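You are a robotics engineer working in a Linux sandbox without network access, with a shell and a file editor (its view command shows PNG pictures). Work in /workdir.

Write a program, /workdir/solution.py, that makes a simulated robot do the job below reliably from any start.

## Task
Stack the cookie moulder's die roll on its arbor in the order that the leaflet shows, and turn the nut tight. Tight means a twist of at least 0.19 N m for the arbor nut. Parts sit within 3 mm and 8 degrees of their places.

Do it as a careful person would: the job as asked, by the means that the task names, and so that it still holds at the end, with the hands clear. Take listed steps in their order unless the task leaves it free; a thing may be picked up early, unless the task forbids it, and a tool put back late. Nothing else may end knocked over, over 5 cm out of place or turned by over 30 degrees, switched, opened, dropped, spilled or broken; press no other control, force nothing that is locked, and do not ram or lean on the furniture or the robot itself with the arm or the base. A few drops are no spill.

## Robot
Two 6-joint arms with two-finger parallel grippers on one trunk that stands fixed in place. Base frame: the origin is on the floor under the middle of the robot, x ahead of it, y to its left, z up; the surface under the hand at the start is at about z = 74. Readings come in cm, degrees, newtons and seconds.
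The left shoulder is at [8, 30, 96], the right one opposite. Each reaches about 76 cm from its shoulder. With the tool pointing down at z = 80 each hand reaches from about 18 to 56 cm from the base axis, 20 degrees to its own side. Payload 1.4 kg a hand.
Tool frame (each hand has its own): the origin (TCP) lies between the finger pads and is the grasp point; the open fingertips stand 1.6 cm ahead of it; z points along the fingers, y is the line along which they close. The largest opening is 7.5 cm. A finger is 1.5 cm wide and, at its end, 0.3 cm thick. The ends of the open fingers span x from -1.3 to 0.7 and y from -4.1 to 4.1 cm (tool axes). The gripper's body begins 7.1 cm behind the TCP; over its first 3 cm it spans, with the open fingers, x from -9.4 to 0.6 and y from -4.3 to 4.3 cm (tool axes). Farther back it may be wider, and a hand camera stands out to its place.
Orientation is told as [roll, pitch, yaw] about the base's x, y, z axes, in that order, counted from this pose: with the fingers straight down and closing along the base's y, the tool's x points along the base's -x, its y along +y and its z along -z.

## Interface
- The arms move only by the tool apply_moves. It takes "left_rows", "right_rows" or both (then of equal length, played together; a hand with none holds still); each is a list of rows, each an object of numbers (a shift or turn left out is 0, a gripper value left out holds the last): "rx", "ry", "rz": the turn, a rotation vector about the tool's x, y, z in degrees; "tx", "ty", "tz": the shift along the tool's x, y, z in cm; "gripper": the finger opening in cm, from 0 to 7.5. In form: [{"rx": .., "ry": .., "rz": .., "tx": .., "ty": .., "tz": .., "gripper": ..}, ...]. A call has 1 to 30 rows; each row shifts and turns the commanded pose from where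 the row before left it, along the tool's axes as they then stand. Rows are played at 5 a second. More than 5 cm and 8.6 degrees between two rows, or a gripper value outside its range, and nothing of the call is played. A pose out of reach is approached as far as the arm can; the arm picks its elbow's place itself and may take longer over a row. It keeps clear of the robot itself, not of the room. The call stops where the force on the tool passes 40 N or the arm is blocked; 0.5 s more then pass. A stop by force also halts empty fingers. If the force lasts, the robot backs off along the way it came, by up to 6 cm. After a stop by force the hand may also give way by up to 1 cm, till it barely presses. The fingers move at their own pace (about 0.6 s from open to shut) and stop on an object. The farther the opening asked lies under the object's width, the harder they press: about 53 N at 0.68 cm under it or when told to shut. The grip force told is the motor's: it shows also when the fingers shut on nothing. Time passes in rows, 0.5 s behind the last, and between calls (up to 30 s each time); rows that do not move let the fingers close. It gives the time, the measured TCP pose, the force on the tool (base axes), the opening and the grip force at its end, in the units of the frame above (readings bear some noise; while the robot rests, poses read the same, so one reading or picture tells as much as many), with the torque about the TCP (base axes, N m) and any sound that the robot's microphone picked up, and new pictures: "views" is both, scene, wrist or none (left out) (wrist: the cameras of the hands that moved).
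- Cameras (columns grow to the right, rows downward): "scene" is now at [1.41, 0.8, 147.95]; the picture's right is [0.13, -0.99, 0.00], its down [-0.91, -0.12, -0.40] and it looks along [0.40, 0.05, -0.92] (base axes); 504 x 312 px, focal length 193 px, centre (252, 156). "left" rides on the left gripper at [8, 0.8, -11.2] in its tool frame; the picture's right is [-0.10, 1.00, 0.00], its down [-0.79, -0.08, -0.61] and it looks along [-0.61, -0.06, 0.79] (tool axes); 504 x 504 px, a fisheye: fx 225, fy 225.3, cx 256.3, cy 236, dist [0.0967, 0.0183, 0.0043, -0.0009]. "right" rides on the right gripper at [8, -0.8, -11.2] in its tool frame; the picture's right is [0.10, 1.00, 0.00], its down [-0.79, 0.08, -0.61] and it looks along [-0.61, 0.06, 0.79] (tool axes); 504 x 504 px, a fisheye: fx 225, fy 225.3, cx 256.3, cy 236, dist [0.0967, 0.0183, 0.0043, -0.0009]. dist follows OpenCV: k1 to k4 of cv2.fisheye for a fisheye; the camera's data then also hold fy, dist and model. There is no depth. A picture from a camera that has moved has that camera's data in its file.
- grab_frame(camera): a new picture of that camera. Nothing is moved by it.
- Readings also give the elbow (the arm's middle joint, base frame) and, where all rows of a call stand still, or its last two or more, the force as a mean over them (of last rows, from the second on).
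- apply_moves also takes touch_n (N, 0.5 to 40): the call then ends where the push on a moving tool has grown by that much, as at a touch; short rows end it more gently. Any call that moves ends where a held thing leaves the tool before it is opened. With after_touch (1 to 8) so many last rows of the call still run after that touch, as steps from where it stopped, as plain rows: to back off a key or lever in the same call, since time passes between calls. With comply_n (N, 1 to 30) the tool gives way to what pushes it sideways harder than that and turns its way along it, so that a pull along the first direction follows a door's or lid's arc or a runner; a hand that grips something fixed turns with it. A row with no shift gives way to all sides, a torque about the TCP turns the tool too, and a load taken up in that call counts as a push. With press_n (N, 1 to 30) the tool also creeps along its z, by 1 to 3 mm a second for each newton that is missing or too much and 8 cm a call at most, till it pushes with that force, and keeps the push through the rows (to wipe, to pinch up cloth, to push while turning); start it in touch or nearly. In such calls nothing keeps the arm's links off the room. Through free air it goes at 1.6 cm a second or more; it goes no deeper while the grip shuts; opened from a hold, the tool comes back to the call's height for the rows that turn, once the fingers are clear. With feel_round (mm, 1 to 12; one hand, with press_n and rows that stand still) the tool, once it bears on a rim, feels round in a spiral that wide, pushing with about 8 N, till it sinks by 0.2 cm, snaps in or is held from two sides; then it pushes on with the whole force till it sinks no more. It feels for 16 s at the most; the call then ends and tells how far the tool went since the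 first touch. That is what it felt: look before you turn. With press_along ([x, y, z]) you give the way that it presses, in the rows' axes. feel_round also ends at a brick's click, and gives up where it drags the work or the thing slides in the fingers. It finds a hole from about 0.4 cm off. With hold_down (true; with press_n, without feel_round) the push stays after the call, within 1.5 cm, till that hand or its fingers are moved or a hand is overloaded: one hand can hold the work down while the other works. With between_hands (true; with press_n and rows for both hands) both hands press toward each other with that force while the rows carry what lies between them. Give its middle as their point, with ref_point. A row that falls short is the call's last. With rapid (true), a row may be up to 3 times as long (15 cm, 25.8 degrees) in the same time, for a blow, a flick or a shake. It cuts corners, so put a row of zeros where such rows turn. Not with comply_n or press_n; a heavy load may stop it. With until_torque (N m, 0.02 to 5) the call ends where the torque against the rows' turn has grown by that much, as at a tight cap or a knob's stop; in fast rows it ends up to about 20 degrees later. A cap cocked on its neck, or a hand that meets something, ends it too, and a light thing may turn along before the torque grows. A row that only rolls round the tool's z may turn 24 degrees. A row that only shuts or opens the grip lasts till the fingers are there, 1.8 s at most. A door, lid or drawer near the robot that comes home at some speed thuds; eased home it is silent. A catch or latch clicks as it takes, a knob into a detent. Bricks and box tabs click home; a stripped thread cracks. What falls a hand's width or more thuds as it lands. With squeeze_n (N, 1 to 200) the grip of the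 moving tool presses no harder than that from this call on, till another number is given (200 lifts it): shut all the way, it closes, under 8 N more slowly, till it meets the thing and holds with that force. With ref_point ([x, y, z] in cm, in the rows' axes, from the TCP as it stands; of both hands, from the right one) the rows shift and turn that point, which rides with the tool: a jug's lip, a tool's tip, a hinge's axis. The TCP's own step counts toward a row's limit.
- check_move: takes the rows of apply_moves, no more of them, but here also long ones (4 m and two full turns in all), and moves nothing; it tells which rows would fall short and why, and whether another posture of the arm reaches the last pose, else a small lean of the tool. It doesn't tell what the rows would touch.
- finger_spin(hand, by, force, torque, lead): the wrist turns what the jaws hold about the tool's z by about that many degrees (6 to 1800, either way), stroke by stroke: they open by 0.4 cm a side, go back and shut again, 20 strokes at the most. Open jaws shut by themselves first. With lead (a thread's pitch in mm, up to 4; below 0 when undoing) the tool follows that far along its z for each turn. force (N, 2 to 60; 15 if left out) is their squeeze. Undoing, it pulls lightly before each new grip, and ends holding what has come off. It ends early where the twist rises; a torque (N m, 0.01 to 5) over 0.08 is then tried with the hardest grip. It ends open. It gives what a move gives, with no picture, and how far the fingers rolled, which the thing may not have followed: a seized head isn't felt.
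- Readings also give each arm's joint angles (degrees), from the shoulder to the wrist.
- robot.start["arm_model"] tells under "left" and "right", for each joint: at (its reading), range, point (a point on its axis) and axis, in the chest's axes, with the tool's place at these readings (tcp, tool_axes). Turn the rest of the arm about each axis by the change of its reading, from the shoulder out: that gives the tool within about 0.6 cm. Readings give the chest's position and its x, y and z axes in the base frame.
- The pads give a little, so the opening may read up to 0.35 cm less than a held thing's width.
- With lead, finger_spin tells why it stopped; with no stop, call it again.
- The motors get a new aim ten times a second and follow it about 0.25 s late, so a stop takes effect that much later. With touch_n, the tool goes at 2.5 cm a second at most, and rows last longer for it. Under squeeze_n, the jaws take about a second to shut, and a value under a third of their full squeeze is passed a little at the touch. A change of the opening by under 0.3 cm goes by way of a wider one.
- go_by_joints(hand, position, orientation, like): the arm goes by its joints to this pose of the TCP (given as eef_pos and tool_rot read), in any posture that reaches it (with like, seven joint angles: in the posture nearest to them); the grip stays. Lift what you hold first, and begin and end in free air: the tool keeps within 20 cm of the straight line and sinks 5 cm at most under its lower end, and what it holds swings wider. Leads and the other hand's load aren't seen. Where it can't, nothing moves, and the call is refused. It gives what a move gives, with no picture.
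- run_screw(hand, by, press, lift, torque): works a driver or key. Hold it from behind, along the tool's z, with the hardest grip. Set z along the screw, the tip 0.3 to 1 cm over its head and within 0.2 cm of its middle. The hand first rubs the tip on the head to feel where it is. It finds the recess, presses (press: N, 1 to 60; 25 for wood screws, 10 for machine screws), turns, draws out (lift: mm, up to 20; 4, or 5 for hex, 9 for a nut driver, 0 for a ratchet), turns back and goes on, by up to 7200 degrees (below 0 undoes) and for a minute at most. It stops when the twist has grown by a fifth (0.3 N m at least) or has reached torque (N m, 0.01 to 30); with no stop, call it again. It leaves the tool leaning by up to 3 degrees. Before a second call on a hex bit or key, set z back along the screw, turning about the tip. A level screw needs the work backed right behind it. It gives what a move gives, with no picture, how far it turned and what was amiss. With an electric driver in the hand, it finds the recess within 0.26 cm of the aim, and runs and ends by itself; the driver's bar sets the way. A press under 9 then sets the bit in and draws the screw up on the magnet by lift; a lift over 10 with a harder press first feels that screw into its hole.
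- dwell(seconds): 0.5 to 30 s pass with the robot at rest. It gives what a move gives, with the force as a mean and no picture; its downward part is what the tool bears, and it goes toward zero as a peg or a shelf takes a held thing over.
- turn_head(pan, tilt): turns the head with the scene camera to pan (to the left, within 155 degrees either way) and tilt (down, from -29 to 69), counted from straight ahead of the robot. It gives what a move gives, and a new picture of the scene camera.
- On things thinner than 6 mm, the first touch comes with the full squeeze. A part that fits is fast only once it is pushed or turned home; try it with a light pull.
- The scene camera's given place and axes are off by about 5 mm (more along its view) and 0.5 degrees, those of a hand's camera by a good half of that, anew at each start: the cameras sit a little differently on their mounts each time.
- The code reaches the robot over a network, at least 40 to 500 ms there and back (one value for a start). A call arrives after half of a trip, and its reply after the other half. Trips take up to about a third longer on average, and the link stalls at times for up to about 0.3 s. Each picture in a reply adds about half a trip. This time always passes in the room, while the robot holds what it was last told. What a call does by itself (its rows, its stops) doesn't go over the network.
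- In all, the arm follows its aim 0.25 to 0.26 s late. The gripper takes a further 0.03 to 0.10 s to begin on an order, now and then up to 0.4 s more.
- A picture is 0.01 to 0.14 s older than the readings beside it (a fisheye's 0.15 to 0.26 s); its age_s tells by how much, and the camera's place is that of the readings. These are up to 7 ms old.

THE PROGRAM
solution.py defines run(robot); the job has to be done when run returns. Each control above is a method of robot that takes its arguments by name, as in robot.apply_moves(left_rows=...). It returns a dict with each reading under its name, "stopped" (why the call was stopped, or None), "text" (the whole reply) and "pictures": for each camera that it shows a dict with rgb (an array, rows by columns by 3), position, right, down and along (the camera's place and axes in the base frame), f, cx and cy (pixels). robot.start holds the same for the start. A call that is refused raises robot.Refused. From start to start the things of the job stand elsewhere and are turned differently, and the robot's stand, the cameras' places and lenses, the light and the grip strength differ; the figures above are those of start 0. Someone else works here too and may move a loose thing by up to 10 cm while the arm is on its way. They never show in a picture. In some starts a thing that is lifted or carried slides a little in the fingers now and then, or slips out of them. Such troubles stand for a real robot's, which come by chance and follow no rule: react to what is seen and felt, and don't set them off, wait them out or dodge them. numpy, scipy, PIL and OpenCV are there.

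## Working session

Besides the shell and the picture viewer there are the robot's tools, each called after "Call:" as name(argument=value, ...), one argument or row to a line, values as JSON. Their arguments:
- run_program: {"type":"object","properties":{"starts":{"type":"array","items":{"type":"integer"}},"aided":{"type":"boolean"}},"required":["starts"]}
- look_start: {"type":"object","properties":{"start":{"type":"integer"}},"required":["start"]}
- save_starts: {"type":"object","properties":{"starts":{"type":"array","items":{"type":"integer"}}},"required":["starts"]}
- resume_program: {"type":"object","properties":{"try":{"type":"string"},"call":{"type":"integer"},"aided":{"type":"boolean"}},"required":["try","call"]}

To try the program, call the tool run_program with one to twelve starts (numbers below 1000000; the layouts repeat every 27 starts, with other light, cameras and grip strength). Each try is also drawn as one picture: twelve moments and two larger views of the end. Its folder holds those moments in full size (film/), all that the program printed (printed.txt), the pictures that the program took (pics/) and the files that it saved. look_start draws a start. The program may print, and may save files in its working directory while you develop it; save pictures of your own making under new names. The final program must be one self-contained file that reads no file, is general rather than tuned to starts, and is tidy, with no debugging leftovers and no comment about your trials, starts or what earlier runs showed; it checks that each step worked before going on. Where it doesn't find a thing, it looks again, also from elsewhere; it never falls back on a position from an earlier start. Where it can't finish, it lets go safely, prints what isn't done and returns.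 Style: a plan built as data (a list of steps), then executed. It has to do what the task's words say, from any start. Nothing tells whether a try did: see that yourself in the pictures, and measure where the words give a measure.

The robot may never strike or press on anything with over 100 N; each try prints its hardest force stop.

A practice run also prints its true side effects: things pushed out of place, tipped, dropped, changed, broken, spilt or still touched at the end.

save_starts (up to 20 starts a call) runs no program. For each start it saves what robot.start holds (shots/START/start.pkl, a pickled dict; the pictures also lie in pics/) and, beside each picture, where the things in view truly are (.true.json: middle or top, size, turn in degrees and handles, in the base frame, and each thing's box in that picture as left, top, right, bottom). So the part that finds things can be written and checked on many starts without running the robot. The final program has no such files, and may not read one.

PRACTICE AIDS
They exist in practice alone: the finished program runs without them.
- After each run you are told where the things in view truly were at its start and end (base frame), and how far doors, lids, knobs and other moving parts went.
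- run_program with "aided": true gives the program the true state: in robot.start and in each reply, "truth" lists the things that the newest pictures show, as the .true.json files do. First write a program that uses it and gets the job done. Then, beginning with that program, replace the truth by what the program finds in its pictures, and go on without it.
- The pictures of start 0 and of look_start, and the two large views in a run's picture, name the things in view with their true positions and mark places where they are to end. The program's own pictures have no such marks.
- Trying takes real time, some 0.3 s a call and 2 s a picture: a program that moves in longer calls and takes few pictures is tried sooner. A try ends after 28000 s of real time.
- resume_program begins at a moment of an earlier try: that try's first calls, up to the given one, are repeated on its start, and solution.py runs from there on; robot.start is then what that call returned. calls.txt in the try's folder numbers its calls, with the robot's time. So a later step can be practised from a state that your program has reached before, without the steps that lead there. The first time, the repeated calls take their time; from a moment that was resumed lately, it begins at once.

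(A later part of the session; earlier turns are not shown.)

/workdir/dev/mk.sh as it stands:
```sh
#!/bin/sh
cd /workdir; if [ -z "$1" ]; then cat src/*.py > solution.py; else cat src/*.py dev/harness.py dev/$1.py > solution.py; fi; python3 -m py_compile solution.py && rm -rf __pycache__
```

View /workdir/runs/026_start529/film.png

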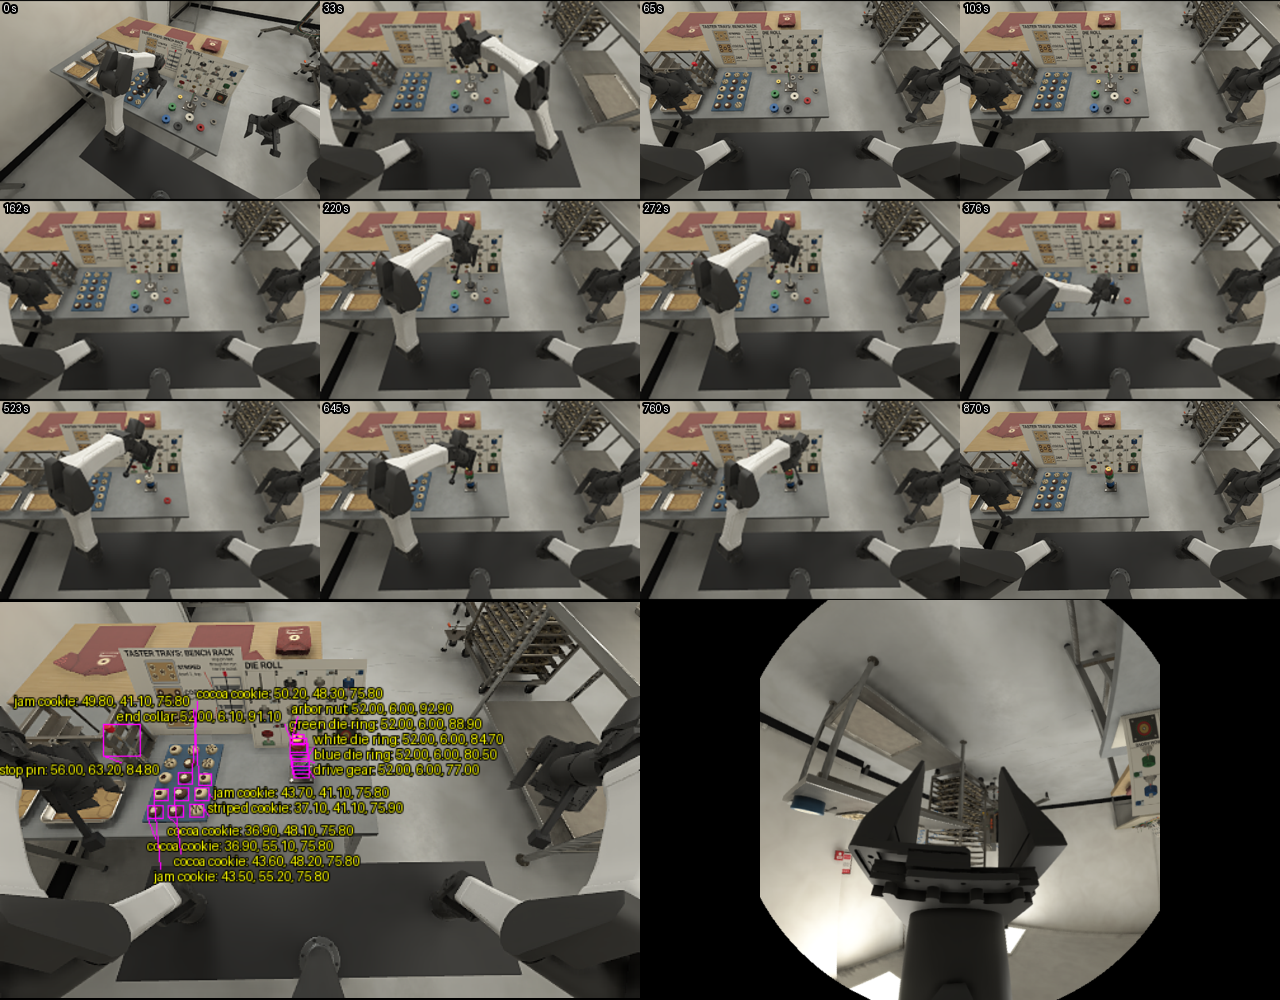

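```bash
cd /workdir && cp solution.py dev/solution_run026.py && ls runs/026_start529/pics | head -40 | tr '\n' ' '; echo; cat runs/026_start529/printed.txt; sed -n 1,12p runs/026_start529/calls.txt
```

```text
000_left.json 000_left.png 000_right.json 000_right.png 000_scene.json 000_scene.png 009_scene.json 009_scene.png 010_scene.json 010_scene.png 014_right.json 014_right.png 018_right.json 018_right.png 021_right.json 021_right.png 036_scene.json 036_scene.png 041_right.json 041_right.png 044_right.json 044_right.png 056_scene.json 056_scene.png 059_left.json 059_left.png 064_left.json 064_left.png 066_left.json 066_left.png 083_scene.json 083_scene.png 088_left.json 088_left.png 090_left.json 090_left.png 097_left.json 097_left.png 114_left.json 114_left.png 
free the parts that the stack would wall in: the fingers missed the spacer
free the parts that the stack would wall in: there is no free way for the right arm
free the parts that the stack would wall in: the fingers missed the spacer
The die roll is stacked and its nut is tight.
1 1.1 s go_by_joints
2 2.9 s apply_moves
3 6.4 s apply_moves
4 7.5 s go_by_joints
5 9.5 s apply_moves
6 13.9 s apply_moves
7 15.7 s turn_head
8 18.3 s turn_head
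9 27.1 s apply_moves
10 29.2 s apply_moves
11 30.3 s apply_moves
12 33.0 s apply_moves
```

```bash
cd /workdir && dev/mk.sh x0 && wc -l solution.py
```

```text
1630 solution.py
```

Call:
run_program(
  starts=[529,519,517],
  aided=false,
)

```text
start 529: the program ran to its end; ended at 832 s after 356 calls; force stops 0; side effects: none; picture: runs/027_start529/film.png
truly, at the start (base frame, cm): drive gear middle [34.1, 7.5, 74.8], turned 153.0 degrees; spacer middle [48.3, -12.3, 74.6], turned 81.0 degrees; blue die ring middle [34.6, 16.6, 75.5], turned 158.0 degrees; spacer middle [60.4, 4.6, 74.6], turned 17.0 degrees; white die ring middle [42.9, 3.0, 75.5], turned -104.0 degrees; spacer middle [58.9, -2.5, 74.6], turned 175.0 degrees; green die ring middle [45.3, 16.9, 75.5], turned 112.0 degrees; end collar middle [40.2, -5.9, 74.7], turned 124.0 degrees; arbor nut middle [56.3, 15.3, 75.0], turned 62.0 degrees; striped cookie middle [37.1, 41.1, 75.9], turned 115.0 degrees; jam cookie middle [43.7, 41.1, 75.8], turned -78.0 degrees; jam cookie middle [49.8, 41.1, 75.8], turned -39.0 degrees; cocoa cookie middle [36.9, 48.1, 75.8], turned -147.0 degrees; cocoa cookie middle [43.6, 48.2, 75.8], turned -169.0 degrees; striped cookie middle [56.4, 41.2, 75.9], turned 71.0 degrees; cocoa cookie middle [50.2, 48.3, 75.8], turned 31.0 degrees
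truly, at the end (base frame, cm): drive gear middle [52.0, 6.0, 77.0], turned -150.0 degrees; blue die ring middle [52.0, 6.0, 80.5], turned 149.0 degrees; spacer middle [52.0, 6.0, 86.8], turned 73.0 degrees; white die ring middle [52.0, 6.0, 84.7], turned -87.0 degrees; green die ring middle [52.0, 6.0, 88.9], turned 90.0 degrees; end collar middle [52.0, 6.1, 91.1], turned 149.0 degrees; arbor nut middle [52.0, 6.0, 92.9], turned 86.0 degrees; cocoa cookie middle [36.9, 48.1, 75.8], turned -147.0 degrees; striped cookie middle [37.1, 41.1, 75.9], turned 115.0 degrees; cocoa cookie middle [36.9, 55.1, 75.8], turned 87.0 degrees; cocoa cookie middle [43.6, 48.2, 75.8], turned -169.0 degrees; jam cookie middle [43.7, 41.1, 75.8], turned -78.0 degrees; jam cookie middle [43.5, 55.2, 75.8], turned 31.0 degrees; jam cookie middle [49.8, 41.1, 75.8], turned -39.0 degrees; cocoa cookie middle [50.2, 48.3, 75.8], turned 31.0 degrees; stop pin middle [56.0, 63.2, 84.8], turned 180.0 degrees
#356 832s The die roll is stacked and its nut is tight.

start 519: the program ran to its end; ended at 863 s after 386 calls; force stops 0; side effects: none; picture: runs/027_start519/film.png
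truly, at the start (base frame, cm): drive gear middle [32.4, -1.8, 74.8], turned 16.0 degrees; spacer middle [52.5, -17.6, 74.6], turned 152.0 degrees; blue die ring middle [57.3, 17.9, 75.5], turned 64.0 degrees; spacer middle [40.5, -12.8, 74.6], turned -152.0 degrees; white die ring middle [47.9, 26.3, 75.5], turned -83.0 degrees; spacer middle [59.6, 2.8, 74.6], turned -128.0 degrees; green die ring middle [40.5, -0.3, 75.5], turned 180.0 degrees; end collar middle [54.1, -8.7, 74.7], turned -75.0 degrees; arbor nut middle [45.5, 13.9, 75.0], turned -34.0 degrees; striped cookie middle [37.1, 36.1, 75.9], turned 115.0 degrees; jam cookie middle [43.7, 36.1, 75.8], turned -78.0 degrees; jam cookie middle [49.8, 36.1, 75.8], turned -39.0 degrees; cocoa cookie middle [36.9, 43.1, 75.8], turned -147.0 degrees; cocoa cookie middle [43.6, 43.2, 75.8], turned -169.0 degrees; cocoa cookie middle [50.2, 43.3, 75.8], turned 31.0 degrees; cookie board middle [50.0, 43.2, 74.5], turned -90.0 degrees
truly, at the end (base frame, cm): drive gear middle [52.0, 1.0, 77.0], turned 30.0 degrees; spacer middle [52.0, 1.0, 86.8], turned 171.0 degrees; blue die ring middle [52.0, 1.0, 80.5], turned 30.0 degrees; white die ring middle [52.0, 1.0, 84.7], turned -89.0 degrees; spacer middle [52.1, 1.0, 82.6], turned -158.0 degrees; green die ring middle [52.0, 1.0, 88.9], turned 148.0 degrees; end collar middle [52.0, 1.0, 91.1], turned -100.0 degrees; arbor nut middle [52.0, 1.0, 92.9], turned -45.0 degrees; cocoa cookie middle [36.9, 43.1, 75.8], turned -147.0 degrees; cocoa cookie middle [36.9, 50.1, 75.8], turned 87.0 degrees; striped cookie middle [37.1, 36.1, 75.9], turned 115.0 degrees; cocoa cookie middle [43.6, 43.2, 75.8], turned -169.0 degrees; jam cookie middle [43.5, 50.2,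 75.8], turned 31.0 degrees; jam cookie middle [43.7, 36.1, 75.8], turned -78.0 degrees; stop pin middle [56.0, 58.2, 84.8], turned 180.0 degrees; cocoa cookie middle [50.2, 43.3, 75.8], turned 31.0 degrees
#18 46s free the parts that the stack would wall in: the spacer is not where it was
#386 863s The die roll is stacked and its nut is tight.

start 517: the program ran to its end; ended at 840 s after 365 calls; force stops 0; side effects: none; picture: runs/027_start517/film.png
truly, at the start (base frame, cm): drive gear middle [32.7, 10.5, 74.8], turned 2.0 degrees; spacer middle [55.6, -6.5, 74.6], turned -4.0 degrees; blue die ring middle [47.5, 15.1, 75.5], turned -118.0 degrees; spacer middle [40.9, 6.9, 74.6], turned 11.0 degrees; white die ring middle [52.8, 6.1, 75.5], turned -104.0 degrees; spacer middle [44.1, -15.4, 74.6], turned -112.0 degrees; green die ring middle [31.2, -4.2, 75.5], turned 114.0 degrees; end collar middle [40.3, -1.3, 74.7], turned -26.0 degrees; arbor nut middle [31.0, -16.1, 75.0], turned -129.0 degrees; jam cookie middle [38.7, 31.1, 75.8], turned -78.0 degrees; jam cookie middle [44.8, 31.1, 75.8], turned -39.0 degrees; striped cookie middle [32.1, 31.1, 75.9], turned 115.0 degrees; cocoa cookie middle [38.6, 38.2, 75.8], turned -169.0 degrees; cocoa cookie middle [45.2, 38.3, 75.8], turned 31.0 degrees; cookie board middle [45.0, 38.2, 74.5], turned -90.0 degrees; cocoa cookie middle [31.9, 38.1, 75.8], turned -147.0 degrees
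truly, at the end (base frame, cm): drive gear middle [47.0, -4.0, 77.0], turned -30.0 degrees; blue die ring middle [47.0, -4.0, 80.5], turned -150.0 degrees; spacer middle [47.0, -4.0, 78.4], turned -14.0 degrees; white die ring middle [47.0, -4.0, 84.7], turned -86.0 degrees; spacer middle [47.0, -4.0, 86.8], turned -123.0 degrees; green die ring middle [47.0, -4.0, 88.9], turned 90.0 degrees; end collar middle [47.0, -4.1, 91.1], turned 13.0 degrees; arbor nut middle [47.0, -4.0, 92.9], turned -144.0 degrees; cocoa cookie middle [31.9, 45.1, 75.8], turned 87.0 degrees; cocoa cookie middle [31.9, 38.1, 75.8], turned -147.0 degrees; stop pin middle [51.0, 53.2, 84.8], turned 180.0 degrees; jam cookie middle [38.5, 45.2, 75.8], turned 31.0 degrees; cocoa cookie middle [38.6, 38.2, 75.8], turned -169.0 degrees; striped cookie middle [32.1, 31.1, 75.9], turned 115.0 degrees; jam cookie middle [38.7, 31.1, 75.8], turned -78.0 degrees; jam cookie middle [45.2, 45.4, 75.8], turned -73.0 degrees
#93 196s put on the part of panel 4: the right arm was stopped: stopped in row 7 (right hand): the held thing left the tool; the commanded pose is now the measu
#102 225s put on the part of panel 4: the blue die ring is not where it was
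#365 840s The die roll is stacked and its nut is tight.
```

```bash
cd /workdir && cp dev/solution_run026.py solution.py && python3 - <<'E'
import cv2,numpy as np
d='runs/026_start529/pics/'
ims=[cv2.imread(d+n+'.png')[100:420,92:412] for n in ('014_right','018_right','021_right','041_right','044_right','066_left')]
ims=[cv2.resize(i,None,fx=1.4,fy=1.4,interpolation=cv2.INTER_CUBIC) for i in ims]
cv2.imwrite('v/a.png',np.vstack([np.hstack(ims[:3]),np.hstack(ims[3:])]))
E
sed -n 8,60p runs/026_start529/calls.txt | awk '{printf "%s:%s:%s ",$1,$2,substr($4,1,2)}'; echo; awk -F'[# ]' '$2>=8 && $2<=40' runs/027_start529/trace.txt | cut -c1-170
```

```text
8:18.3:tu 9:27.1:ap 10:29.2:ap 11:30.3:ap 12:33.0:ap 13:37.4:ap 14:38.6:ap 15:40.7:ap 16:41.8:ap 17:43.8:ap 18:45.0:ap 19:46.2:ap 20:48.0:ap 21:49.1:go 22:50.6:ap 23:53.1:go 24:54.4:ap 25:61.2:ap 26:63.5:ap 27:64.9:tu 28:68.1:ap 29:74.9:ap 30:77.4:ap 31:78.5:ap 32:80.6:ap 33:81.7:ap 34:83.5:ap 35:84.6:ap 36:85.8:ap 37:88.6:ap 38:89.7:go 39:91.2:ap 40:98.1:ap 41:101.2:ap 42:102.6:tu 43:111.3:ap 44:112.5:ap 45:115.7:ap 46:122.5:ap 47:123.9:ap 48:125.0:ap 49:126.9:ap 50:128.0:ap 51:130.0:ap 52:131.2:ap 53:132.3:ap 54:134.0:ap 55:136.3:ap 56:144.7:ap 57:146.9:ap 58:149.8:ap 59:151.1:ap 60:152.8:ap 
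#8 18s SURVEY white 1.07 [43.4  3.9] end c 1.01 [40.8 -5.1] space 1.00 [61.1  5.7] arbor 1.00 [56.8 16.6] drive 0.99 [34.5  8.4] blue  0.92 [34.9 17.5] green 0.88 [45.7 1
#8 18s STEP 3 free the parts that the stack would wall in
#8 18s PICK spacer [59.84 -1.41] right cost 5.92 az 27.97 tilt 40 6.36
#10 29s   sweep right 2 [50.8  6.2 98.9] err [-0.21  0.31  0.38] F [-0.4 -0.9 -0.1] w 7.49
#11 30s   fit arbor True 0.64 tip d [-0.7  -1.74 -0.12] [0.7 1.6 0.1]
#11 30s   corr right [ 1.1  0.7 -0.7 -0.8  2.  -0.1] [0.5 1.1 0.2]
#12 33s   grip 6.36 6.40 0.00 F [ 0.  -0.9  0.1]
#13 38s   sweep right 3 [54.7 -3.9 80.7] err [-0.5  -0.02 -0.48] F [4.4 2.  1.1] w 6.40
#14 39s   fit spacer 0.58 d [-0.18 -0.12 -0.27] [0.4 0.2 0. ]
#15 41s   glide 1 [57.6 -2.7 77.4] err [-0.18  0.07  0.38] [-0.   0.1 -0.2] F [-6.9 -2.8  2. ] w 6.40
#16 42s   fit spacer 0.56 d [ 0.1   0.19 -0.05] [-0.6  0.6  0. ]
#17 44s   glide 1 [59.1 -1.7 75.6] err [-0.12  0.1   0.21] [0.1 0.2 0.2] F [-6.4 -2.6  1.3] w 6.40
#19 46s   settle 2 [59.1 -1.7 75.5] err [-0.01 -0.05 -0.05] [-0.2 -0.1  0.1] F [-6.  -4.1  1.7] w 6.40
#20 49s   grip 0.00 4.10 34.40 F [-2.6 -1.   1.9]
#21 51s   glide 1 [56.2 -3.2 80.7] err [-0.85 -0.39 -1.39] [-0.9  1.9  0.1] F [ 6.4  4.3 -2.5] w 4.10
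#21 51s SET DOWN
#22 54s   sweep right 2 [53.2 -7.3 79.5] err [-0.63 -0.25 -1.19] F [ 0.6  0.4 -2.5] w 4.10
#23 57s   glide 1 [53.8 -7.  75.4] err [-0.34 -0.14 -0.07] [-0.4  0.6  0.2] F [-2.7 -0.4  1.4] w 4.10
#24 58s   grip 6.36 6.40 0.00 F [-1.3 -0.5  1.2]
#25 60s   glide 1 [53.8 -7.  80.7] err [ 0.21  0.07 -0.05] [ 0.2  0.2 -0.2] F [-0.3 -0.3 -1.8] w 6.40
#27 68s   sweep right 2 [ 27.8 -43.8 103.9] err [-0.13  0.29 -0.24] F [ 2.7 -2.4  2.1] w 6.40
#28 70s SURVEY white 1.07 [43.4  3.9] end c 1.01 [40.8 -5.1] drive 1.00 [34.5  8.4] arbor 1.00 [56.8 16.6] space 0.99 [61.1  5.7] blue  0.93 [34.9 17.5] green 0.89 [45.7 
#28 70s PICK spacer [61.1   5.67] left cost 10.28 az -68.83 tilt 40 5.36
#29 78s   sweep left 2 [50.5  8.  98.6] err [-0.27  0.05  0.09] F [-3.9  2.9 -2.8] w 7.49
#30 79s   fit arbor True 0.79 tip d [-0.56 -0.88 -0.14] [ 1.9  0.5 -2. ]
#30 79s   corr left [-1.5 -0.3 -0.2 -0.8 -1.1  1.1] [-0.2  0.4 -0.4]
#31 82s   grip 5.36 5.41 0.10 F [-4.5  3.3 -2. ]
#33 90s   sweep left 4 [59.2 10.7 81.4] err [0.05 0.11 0.26] F [-5.2  0.7  0.7] w 5.41
#34 92s   fit spacer 0.94 d [0.02 0.04 0.1 ] [-0.5 -0.2 -0. ]
#35 94s   glide 1 [60.3  7.9 77.8] err [0.12 0.02 0.17] [-0.   0.2  0.1] F [-8.1  3.8  1.1] w 5.41
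#36 95s   fit spacer 0.94 d [ 0.02 -0.11 -0.03] [ 0.1 -0.2  0. ]
#37 97s   glide 1 [60.9  6.3 76. ] err [0.61 0.05 0.52] [-0.5 -1.1  0.3] F [ 5.8 -2.1  0.6] w 5.41
#39 99s   settle 2 [60.9  6.3 75.9] err [ 0.03  0.17 -0.16] [-0.1  0.   0.3] F [ 7.2 -1.7  0.6] w 5.41
#40 101s   grip 0.00 4.10 35.00 F [1.4 0.  0.5]
```

View /workdir/v/a.png

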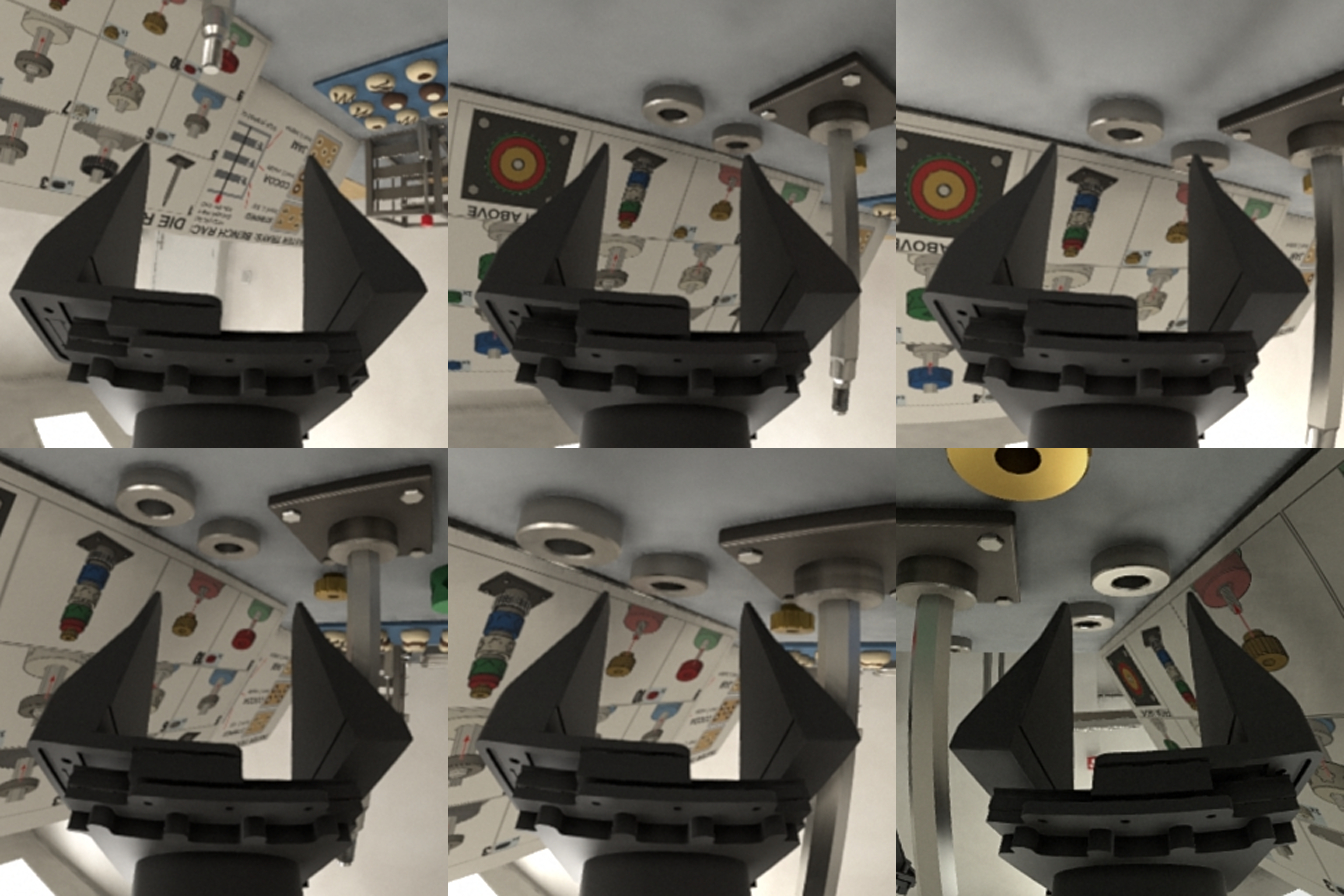

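```bash
cd /workdir && cat src/20_pictures.py && cat runs/026_start529/pics/021_right.json | head -c 900
```

```text
# ---------------------------------------------------------------- pictures and outlines

# Points on a thing's edges. Seen along `ahead`, the thing lies to the left; `lit` is +1 where it is
# the brighter side, -1 where it is the darker one and 0 where either may be.
Outline = namedtuple("Outline", "points ahead lit weight")
Fit = namedtuple("Fit", "pose found")


def joined(outlines):
    return Outline(*(np.concatenate(field) for field in zip(*outlines)))


def only(outline, keep):
    return Outline(*(field[keep] for field in outline))


def polyline(corners, per_side, lit=0, weight=1.0):
    corners = np.asarray(corners, float)
    sides = np.diff(corners, axis=0)
    along = (np.arange(per_side) + 0.5) / per_side
    points = (corners[:-1, None] + along[:, None] * sides[:, None]).reshape(-1, 3)
    count = len(points)
    return Outline(points, np.repeat(unit(sides), per_side, 0), np.full(count, lit), np.full(count, weight))


def corners_round(radii, angles, z):
    angles = np.radians(angles)
    return np.stack([radii * np.cos(angles), radii * np.sin(angles), np.full(len(angles), z)], -1)


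def circle(radius, z, count, lit=0, weight=1.0, centre=(0, 0, 0)):
    corners = corners_round(radius / math.cos(math.pi / count), np.linspace(0, 360, count + 1), z)
    return polyline(corners + centre, 1, lit, weight)


def flanks(radius, low, high, eye, count, weight=1.0):
    """The two sides of an upright cylinder, as the eye sees them."""
    out = math.degrees(math.acos(min(radius / max(length(eye[:2]), 1e-6), 1.0)))
    sides = []
    for angle, heights in ((heading(eye) + out, (low, high)), (heading(eye) - out, (high, low))):
        sides.append(polyline([corners_round(radius, [angle], z)[0] for z in heights], count, 0, weight))
    return joined(sides)


def facing(outline, eye):
    """The stretch of a level outline that lies on the eye's side."""
    return only(outline, np.sum(np.cross(outline.ahead, Z) * (eye - outline.points), -1) > 0)


def unhidden(outline, eye, cylinders):
    """What the upright cylinders (radius, low, high) on the z axis leave to be seen."""
    sight = eye - outline.points
    keep = np.ones(len(sight), bool)
    for radius, low, high in cylinders:
        enter, leave = ((z - outline.points[:, 2]) / sight[:, 2] for z in (low, high))
        nearest = -np.sum(outline.points[:, :2] * sight[:, :2], -1) / np.sum(sight[:, :2] ** 2, -1)
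        nearest = np.clip(nearest, np.maximum(enter, 0), np.maximum(leave, 0))
        distance = length((outline.points + nearest[:, None] * sight)[:, :2])
        keep &= (leave < 0.005) | (distance > radius + 0.12)
    return only(outline, keep)


def part_outline(part, eye, turned=True):
    """A part's edges; with `turned` false, only what doesn't depend on how it is turned."""
    dark = 0 if part is SPACER else -1
    if part.hexed and turned:
        corners = corners_round(part.bore / math.cos(math.pi / 6), np.arange(30, 391, 60), part.height)
        bore = polyline(corners, 4, dark)
    else:
        bore = circle(part.bore * (1.05 if part.hexed else 1), part.height, 20, dark)
    if part is GEAR and turned:
        angles = (np.arange(25)[:, None] * 15 + [-4.2, -2.2, 2.2, 4.2]).ravel()[:97]
        teeth = polyline(corners_round(np.resize([2.58, 2.83, 2.83, 2.58], 97), angles, part.height), 1, 0, 0.6)
        return joined([bore, teeth, flanks(part.radius, 0, part.height, eye, 4)])
    return joined([bore, circle(part.face, part.height, 48),
                   facing(circle(part.radius, part.under, 28, 0, 0.4), eye),
                   flanks(part.radius, part.under, part.height, eye, 3, 0.5)])


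def stack_cylinders(stack):
    """The arbor and the parts on it as (radius, low, high)."""
    cylinders = [(BOSS_RADIUS, PLATE_TOP, BOSS_TOP), (SHAFT_RADIUS, BOSS_TOP, STUD_FOOT),
                 (STUD_RADIUS, STUD_FOOT, STUD_TOP)]
    for count, part in enumerate(stack):
        cylinders.append((part.radius, seat(stack[:count]), seat(stack[:count + 1])))
    return cylinders


def seat(stack):
    """The height over the arbor's foot at which the next part comes to sit."""
    return BOSS_TOP + sum(part.height for part in stack)


def foot_outline(eye, stack):
    corners = np.array([(1, 1), (-1, 1), (-1, -1), (1, -1), (1, 1)])
    pieces = [polyline(np.c_[corners * PLATE_HALF, np.full(5, PLATE_TOP)], 10, 0, 0.4)]
    pieces += [circle(BOLT_RADIUS, BOLT_TOP, 10, 1, 1.0, (x, y, 0)) for x, y in corners[:4] * BOLT_HALF]
    if not stack:
        pieces.append(circle(BOSS_RADIUS, BOSS_TOP - 0.15, 20, 1, 0.6))
    return unhidden(joined(pieces), eye, stack_cylinders(stack))


def top_outline(eye, stack):
    """What is still bare of stud, neck and shaft, and the rims of the uppermost smooth, wide parts."""
    hiders = stack_cylinders(stack)
    rims = [unhidden(circle(part.radius, seat(stack[:count + 1]), 40, 0, 0.6), eye, hiders)
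            for count, part in enumerate(stack) if part not in (GEAR, SPACER, NUT)]
    if NUT in stack:
        return joined(rims[-2:])
    bare = joined([circle(STUD_RADIUS - 0.02, STUD_TOP, 14, 0, 1.2),
                   flanks(STUD_RADIUS + 0.02, STUD_FOOT, STUD_TOP, eye, 6),
                   facing(circle(STUD_RADIUS + 0.1, STUD_FOOT, 16), eye),
                   facing(circle(NECK_RADIUS, NECK_TOP, 20), eye),
                   flanks(NECK_RADIUS, SHAFT_TOP, NECK_TOP, eye, 3),
                   facing(circle(SHAFT_RADIUS, SHAFT_TOP, 16, 0, 0.6), eye),
                   flanks(SHAFT_RADIUS, SHAFT_TOP - 6, SHAFT_TOP, eye, 8, 0.7)])
    return joined([only(bare, bare.points[:, 2] > seat(stack) + 0.3)] + rims[-1:])


def finger_outline(opening):
    """The two fingers' edges in the tool frame, as the hand's camera sees them."""
    edge = np.array([(0.6, 1.65, -3.3), (0.6, 0.75, -1), (0.6, 0.5, 0), (0.6, 0.35, 1.2), (0.6, 0.15, 1.45),
                     (-0.1, 0, 1.5), (-0.8, 0, 1), (-1.55, 0, 0), (-3.1, 0, -2)]) + opening / 2 * Y
    return joined([polyline(edge, 4, -1), polyline((edge * [1, -1, 1])[::-1], 4, -1)])


class Picture:
    """A camera's picture and the means to lay outlines over it."""

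    def __init__(self, shot, pose=None):
        if pose is None:
            pose = shift(shot["position"])
            axes = np.array([shot["right"], shot["down"], shot["along"]]).T
            pose[:3, :3] = Rotation.from_matrix(axes).as_matrix()
        self.pose = pose
        self.focal = np.array([shot["f"], shot.get("fy", shot["f"])])
        self.centre = np.array([shot["cx"], shot["cy"]], float)
        self.bend = shot["dist"] if shot.get("model") == "fisheye" else None
        self.rgb = cv2.GaussianBlur(np.asarray(shot["rgb"], np.float32), (0, 0), 0.5)
        self.clear = np.zeros(self.rgb.shape[:2], np.uint8)
        self.clear[2:-2, 2:-2] = 1
        if self.bend is not None:
            rows, columns = np.indices(self.clear.shape)
            self.clear[np.hypot(columns - self.centre[0], rows - self.centre[1]) > 1.2 * self.focal[0]] = 0
        self.slopes = {}

    def eye(self, pose):
        """Where the camera is in a thing's own frame."""
        return (inverse(pose) @ self.pose)[:3, 3]

    def pixels(self, points):
        seen = (np.asarray(points, float) - self.pose[:3, 3]) @ self.pose[:3, :3]
        if self.bend is None:
            return seen[..., :2] / np.maximum(seen[..., 2:], 1e-3) * self.focal + self.centre
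        off_axis = np.maximum(np.hypot(seen[..., 0], seen[..., 1]), 1e-9)
        angle = np.arctan2(off_axis, seen[..., 2])
        bent = angle * np.polyval([*self.bend[::-1], 1.0], angle ** 2)
        return seen[..., :2] * (bent / off_axis)[..., None] * self.focal + self.centre

    def hide(self, points):
        """Leave out what lies behind the hull of these points."""
        hull = cv2.convexHull(np.round(self.pixels(points)).astype(np.int32))
        cv2.fillConvexPoly(self.clear, hull, 0)
        cv2.polylines(self.clear, [hull], True, 0, 3)

    def cells(self, pixels):
        """Row and column of the nearest pixel."""
        return (np.clip(pixels[..., 1] + 0.5, 0, self.clear.shape[0] - 1).astype(int),
                np.clip(pixels[..., 0] + 0.5, 0, self.clear.shape[1] - 1).astype(int))

    def sees(self, points):
        return self.clear[self.cells(self.pixels(points))] > 0

    def sample(self, pixels):
        table = np.atleast_2d(pixels[..., 0]).astype(np.float32), np.atleast_2d(pixels[..., 1]).astype(np.float32)
        found = cv2.remap(self.rgb, *table, cv2.INTER_LINEAR, borderMode=cv2.BORDER_REPLICATE)
        return found.reshape(pixels.shape[:-1] + (3,))

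    def colours(self, points):
        return self.sample(self.pixels(points))

    def trace(self, outline, poses):
        """An outline's pixels, and the direction into the thing at each."""
        pixels = self.pixels(carry(poses, outline.points))
        ahead = unit(self.pixels(carry(poses, outline.points + 0.01 * outline.ahead)) - pixels)
        return pixels, ahead[..., ::-1] * [1, -1]

    def scores(self, outline, poses, blur):
        """For each pose, how well the outline runs along edges of the picture (at most 1)."""
        if blur not in self.slopes:
            smooth = np.log(cv2.GaussianBlur(self.rgb, (0, 0), blur) + 25)
            scale = (blur + 0.7) / 8 * self.clear[..., None]
            self.slopes[blur] = [cv2.Sobel(smooth, -1, *order) * scale for order in ((1, 0), (0, 1))]
        results = []
        for first in range(0, len(poses), 2000):
            pixels, inward = self.trace(outline, poses[first:first + 2000])
            right, down = (slope[self.cells(pixels)] for slope in self.slopes[blur])
            across = right * inward[..., :1] + down * inward[..., 1:]
            along = right * inward[..., 1:] - down * inward[..., :1]
            rise = np.where(outline.lit == 0, length(across), outline.lit * across.sum(-1) / math.sqrt(3))
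            results.append((np.tanh(rise / 0.2) - 0.7 * np.tanh(length(along) / 0.2)) @ outline.weight)
        return np.concatenate(results) / outline.weight.sum()

    def best(self, outline, poses, blur):
        return poses[np.argmax(self.scores(outline, poses, blur))]

    def contenders(self, outline, poses, blur, unlikely):
        """The few best poses that lie apart in the picture, each with its merit."""
        merits = self.scores(outline, poses, blur) - unlikely
        marks = self.pixels(carry(poses, outline.points.mean(0, keepdims=True)))[:, 0]
        for _ in range(4):
            best = np.argmax(merits)
            yield merits[best] - unlikely[best], poses[best]
            merits[length(marks - marks[best]) < 3.5] = -np.inf

    def edges(self, pixels, inward, lit, reach):
        """How far inward of each pixel the nearest good edge lies, and its contrast."""
        steps = span(reach + 1.5, 0.25)
        profile = self.sample(pixels[:, None] + steps[:, None] * inward[:, None])
        change, steps = profile[:, 6:] - profile[:, :-6], steps[3:-3]
        rise = np.where(lit[:, None] == 0, length(change), lit[:, None] * change.sum(-1) / math.sqrt(3))
        crest = (rise >= maximum_filter(rise, (1, 5))) & (np.abs(steps) <= reach) & (rise > 0)
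        merit = crest * np.sqrt(np.abs(rise)) * np.exp(-0.5 * (steps / reach) ** 2)
        rows, peak = np.arange(len(rise)), np.argmax(merit, 1)
        height = np.where(crest[rows, peak], rise[rows, peak], 0)
        mass = np.maximum(rise - 0.6 * height[:, None], 0) * (np.abs(steps - steps[peak, None]) <= 1)
        offset = mass @ steps / np.maximum(mass.sum(1), 1e-6)
        return offset, height / (profile[rows, peak + 3].mean(-1) + 25)

    def fit(self, outline_at, start, doubt, expected=None, reaches=(3, 2.5, 2, 1.5, 1.5, 1.2)):
        """Lay an outline onto the picture's edges.

        `doubt` tells how far the pose may turn about, and shift along, the axes of `expected`.
        """
        pose, expected = start, start if expected is None else expected
        nudges = np.array([turn(0.01 * axis) for axis in (X, Y, Z)] + [shift(0.01 * axis) for axis in (X, Y, Z)])
        stiffness = np.diag(1 / np.square(doubt, dtype=float))
        found = 0.0
        for reach in reaches:
            whole = outline_at(self.eye(pose))
            outline = only(whole, self.sees(carry(pose, whole.points)))
            if len(outline.points) < 0.35 * len(whole.points):
                return Fit(pose, 0.0)
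            pixels, inward = self.trace(outline, pose)
            offset, contrast = self.edges(pixels, inward, outline.lit, reach)
            moves = self.pixels(carry(pose @ nudges, outline.points)) - pixels
            slope = np.sum(moves * inward, -1).T / 0.01
            trust = outline.weight * np.clip(contrast / 0.15, 0, 1) ** 2 / 0.5 ** 2
            away = inverse(expected) @ pose
            away, step = np.r_[turn_of(away), away[:3, 3]], np.zeros(6)
            for _ in range(5):
                weight = trust / (1 + ((offset - slope @ step) / (0.3 * reach)) ** 2)
                step = np.linalg.solve(slope.T * weight @ slope + stiffness,
                                       slope.T * weight @ offset - stiffness @ away)
            pose = pose @ shift(step[3:]) @ turn(step[:3])
            found = np.average((np.abs(offset - slope @ step) < 0.8) & (contrast > 0.05), weights=outline.weight)
        return Fit(pose, found)


def fit_foot(picture, expected, stack, rough, doubt):
    """The arbor's pose by its foot alone."""
    eye, foot = picture.pose[:3, 3], expected[:3, 3]
    sight = unit(foot - eye)
    across = unit(np.cross(sight, Z))
    axes = np.array([across, np.cross(sight, across), sight])
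    swing, roll, stretch = (11, 9, 0.08) if rough else (3.5, 2.5, 0.03)
    turns = turn_about(eye, grid(span(swing, 0.5), span(swing, 0.5), span(roll, 3 if rough else 2.5)) @ axes)
    poses = np.concatenate([turns @ shift(k * (foot - eye)) @ expected for k in span(stretch, stretch)])
    start = picture.best(foot_outline(picture.eye(expected), stack), poses, 1.6)
    return picture.fit(lambda at: foot_outline(at, stack), start, doubt, expected).pose


def fit_arbor(picture, expected, stack, rough):
    """The arbor's pose in a hand camera's picture; `rough` widens the search for a first look."""
    doubt, slant = ((4, 4, 6, 2, 2, 2), 6) if rough else ((0.8, 0.8, 2, 1, 1, 1), 2)
    leans = grid(span(1.5 * slant, 0.2), span(1.5 * slant, 0.2), [0])
    if rough or picture.sees(carry(expected, foot_outline(picture.eye(expected), stack).points)).mean() > 0.5:
        pieces, poses = (top_outline, foot_outline), fit_foot(picture, expected, stack, rough, doubt) @ turn(leans)
    else:
        pieces, poses = (top_outline,), expected @ shift(0.5 * leans)
    fits = []
    for merit, start in picture.contenders(top_outline(picture.eye(expected), stack), poses, 0.9,
                                           0.1 * (length(leans) / slant) ** 2):
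        pose = picture.fit(lambda eye: joined([piece(eye, stack) for piece in pieces]), start, doubt, expected,
                           (2, 1.5, 1.2, 1.2)).pose
        found = [picture.fit(lambda eye: piece(eye, stack), pose, np.full(6, 1e-3), reaches=(1.2,)).found
                 for piece in pieces]
        fits.append((merit + found[0], Fit(pose, min(found))))
    return max(fits, key=lambda fit: fit[0])[1]


def fit_part(picture, part, expected, offsets, unlikely, doubt):
    """A part's pose in a hand camera's picture, sought at these offsets from the expected one."""
    def plain(eye):
        return part_outline(part, eye, turned=False)

    fits = [(merit, picture.fit(plain, start, doubt, expected, (2.5, 2, 1.5, 1.2, 1.2)))
            for merit, start in picture.contenders(plain(picture.eye(expected)), expected @ offsets, 1.2, unlikely)]
    fit = max(fits, key=lambda fit: fit[0] + fit[1].found)[1]
    if not part.hexed:
        return fit
    spins = turn(span(30, 1)[:, None] * Z)
    shifts = shift(grid(span(0.1, 0.05), span(0.1, 0.05), [0]))
    spin, nudge = divmod(np.argmax(picture.scores(part_outline(part, picture.eye(fit.pose)),
                                                  (fit.pose @ shifts @ spins[:, None]).reshape(-1, 4, 4), 0.7)),
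                         len(shifts))
    return picture.fit(lambda eye: part_outline(part, eye), fit.pose @ shifts[nudge] @ spins[spin],
                       (*doubt[:2], 10, *doubt[3:]), expected @ spins[spin], (1.5, 1.5, 1.2, 1.2))


def fit_held(picture, part, tool, grip):
    """The pose of a part in the fingers, where it may have slid down or tipped.

    Poses that show the face edge-on are held back, since any one edge would match all of its outline.
    """
    across = grip[1, :3]
    moves = grid(span(0.9, 0.3), span(0.1, 0.1), np.arange(0.6, -min(part.height, 2.2), -0.1), span(9, 3))
    slides = shift(moves[:, :3] @ [np.cross(across, Z), across, Z])
    tips = turn_about(part.height / 2 * Z, moves[:, 3:] * across)
    eyes = (inverse(tool @ grip @ slides @ tips) @ picture.pose)[:, :3, 3]
    unlikely = length(moves * [0.2, 0, 0.12, 0.03]) ** 2 + 0.3 * np.maximum(1.5 - eyes[:, 2] + part.height, 0)
    return fit_part(picture, part, tool @ grip, slides @ tips, unlikely, (1.5, 1.5, 3, 0.5, 0.5, 1))


def fit_loose(picture, part, expected, reach):
    """The pose of a part on the bench, sought within `reach` of the expected one."""
    moves = grid(span(reach, 0.15), span(reach, 0.15), span(0.6, 0.3 if reach < 1 else 0.6))
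    return fit_part(picture, part, expected, shift(moves), 0.05 * (length(moves) / reach) ** 2, (0.7, 0.7, 1, 2, 2, 1))


def fit_stacked(picture, arbor, stack):
    """How high on the arbor the last part of the stack is."""
    part, low = stack[-1], seat(stack[:-1])

    def outline_at(eye):
        rim = part_outline(part, eye)
        return unhidden(only(rim, length(rim.points[:, :2]) > part.bore + 0.5), eye, [(part.bore, 0, part.height + 4)])

    heights = np.arange(low - 0.8, STUD_TOP + 0.3, 0.1)
    poses = arbor @ shift(heights[:, None] * Z)
    scores = np.concatenate([picture.scores(outline_at(picture.eye(batch[0])), batch, 0.8)
                             for batch in np.array_split(poses, 6)])
    return picture.fit(outline_at, poses[np.argmax(scores)], (0.3, 0.3, 2, 0.04, 0.04, 0.5), reaches=(2, 1.5, 1.2))


def fit_fingers(picture, tool, opening):
    """Where the tool truly is before its own camera."""
    outline = finger_outline(opening)
    start = picture.best(outline, tool @ shift(grid(span(0.7, 0.1), span(0.7, 0.1), span(0.6, 0.2))), 1.2)
    return picture.fit(lambda eye: outline, start, (0.3, 0.3, 0.3, 0.3, 0.3, 0.3), tool)


def hide_part(picture, part, pose):
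    picture.hide(carry(pose, np.concatenate([circle(part.radius, z, 16).points for z in (0, part.height)])))


def hide_hand(picture, tool, opening):
    finger = np.array([(0.6, 0.4, 1.5), (-0.8, 0, 1.1), (-0.1, 0, 1.55), (-6, 0, -6), (0.6, 2.6, -5.5), (0.6, 0, -7)])
    for side in (1, -1):
        picture.hide(carry(tool, (finger + opening / 2 * Y) * [1, side, 1]))
    picture.hide(carry(tool, grid([-9, 0.6], [-5, 0, 5], [-6.6, -16])))


{"position": [45.44, -11.31, 81.22], "right": [-0.535, 0.8442, -0.0332], "down": [0.1692, 0.1455, 0.9747], "along": [0.8278, 0.5159, -0.2207], "f": 225.0, "cx": 256.3, "cy": 236.0, "fy": 225.3, "dist": [0.0967, 0.0183, 0.0043, -0.0009], "model": "fisheye", "age_s": 0.212}
```

```bash
cd /workdir && cat dev/show.py
```

```text
# usage: show.py RUN n1 n2 ... [-h half] [-s scale] [-c cols]: pictures of these calls with the fits laid over
exec(open('dev/tv.py').read())
import argparse
def load(run):
    run=str(run)
    d=glob.glob('runs/%03d_start%s'%(int(run.split(':')[0]),(run.split(':')+['*'])[1]))[0]; L=pickle.load(open(d+'/log.pkl','rb')); calls={e[1]:e for e in L if e[0]=='call'}
    return L,calls
def shot_of(calls,n):
    k=max(m for m in calls if m<=n and calls[m][4].get('pictures'))
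    s=dict(next(iter(calls[k][4]['pictures'].values()))); s['rgb']=cv2.imdecode(s['rgb'],1); return s
def pic_of(calls,e):
    p=Picture(shot_of(calls,e[1]),e[2]); p.clear=np.unpackbits(e[3])[:p.clear.size].reshape(p.clear.shape).copy(); return p
if __name__=='__main__':
    ap=argparse.ArgumentParser(); ap.add_argument('run'); ap.add_argument('n',nargs='*'); ap.add_argument('-H',type=int,default=110); ap.add_argument('-s',type=int,default=3); ap.add_argument('-c',type=int,default=2); ap.add_argument('-r',action='store_true'); a=ap.parse_args()
    tiles=[]; cache={}
    for tag in a.n:
        run=a.run+':'+tag.split(':')[0] if ':' in tag else a.run; n=int(tag.split(':')[-1])
        if run not in cache: cache[run]=load(run)
        L,calls=cache[run]
        es=[e for e in L if e[0] in('part','arbor') and e[1]==n]; items=[]
        if not es:
            p=Picture(shot_of(calls,n)); tiles.append(label(draw(p,[],carry(p.pose,[0,0,10]),a.H,a.s),tag)); continue
        for e in es:
            p=pic_of(calls,e); T=e[6][0]; eye=p.eye(T)
            if e[0]=='part': items.append((part_outline(PARTS[e[4]],eye),T)); c=T[:3,3]
            else: st=[PARTS[k] for k in e[4]]; items+=[(foot_outline(eye,st),T),(top_outline(eye,st),T)]; c=carry(T,[0,0,14])
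        tiles.append(label(draw(p,[] if a.r else items,c,a.H,a.s),tag))
    tile(tiles,min(a.c,len(tiles)))
```

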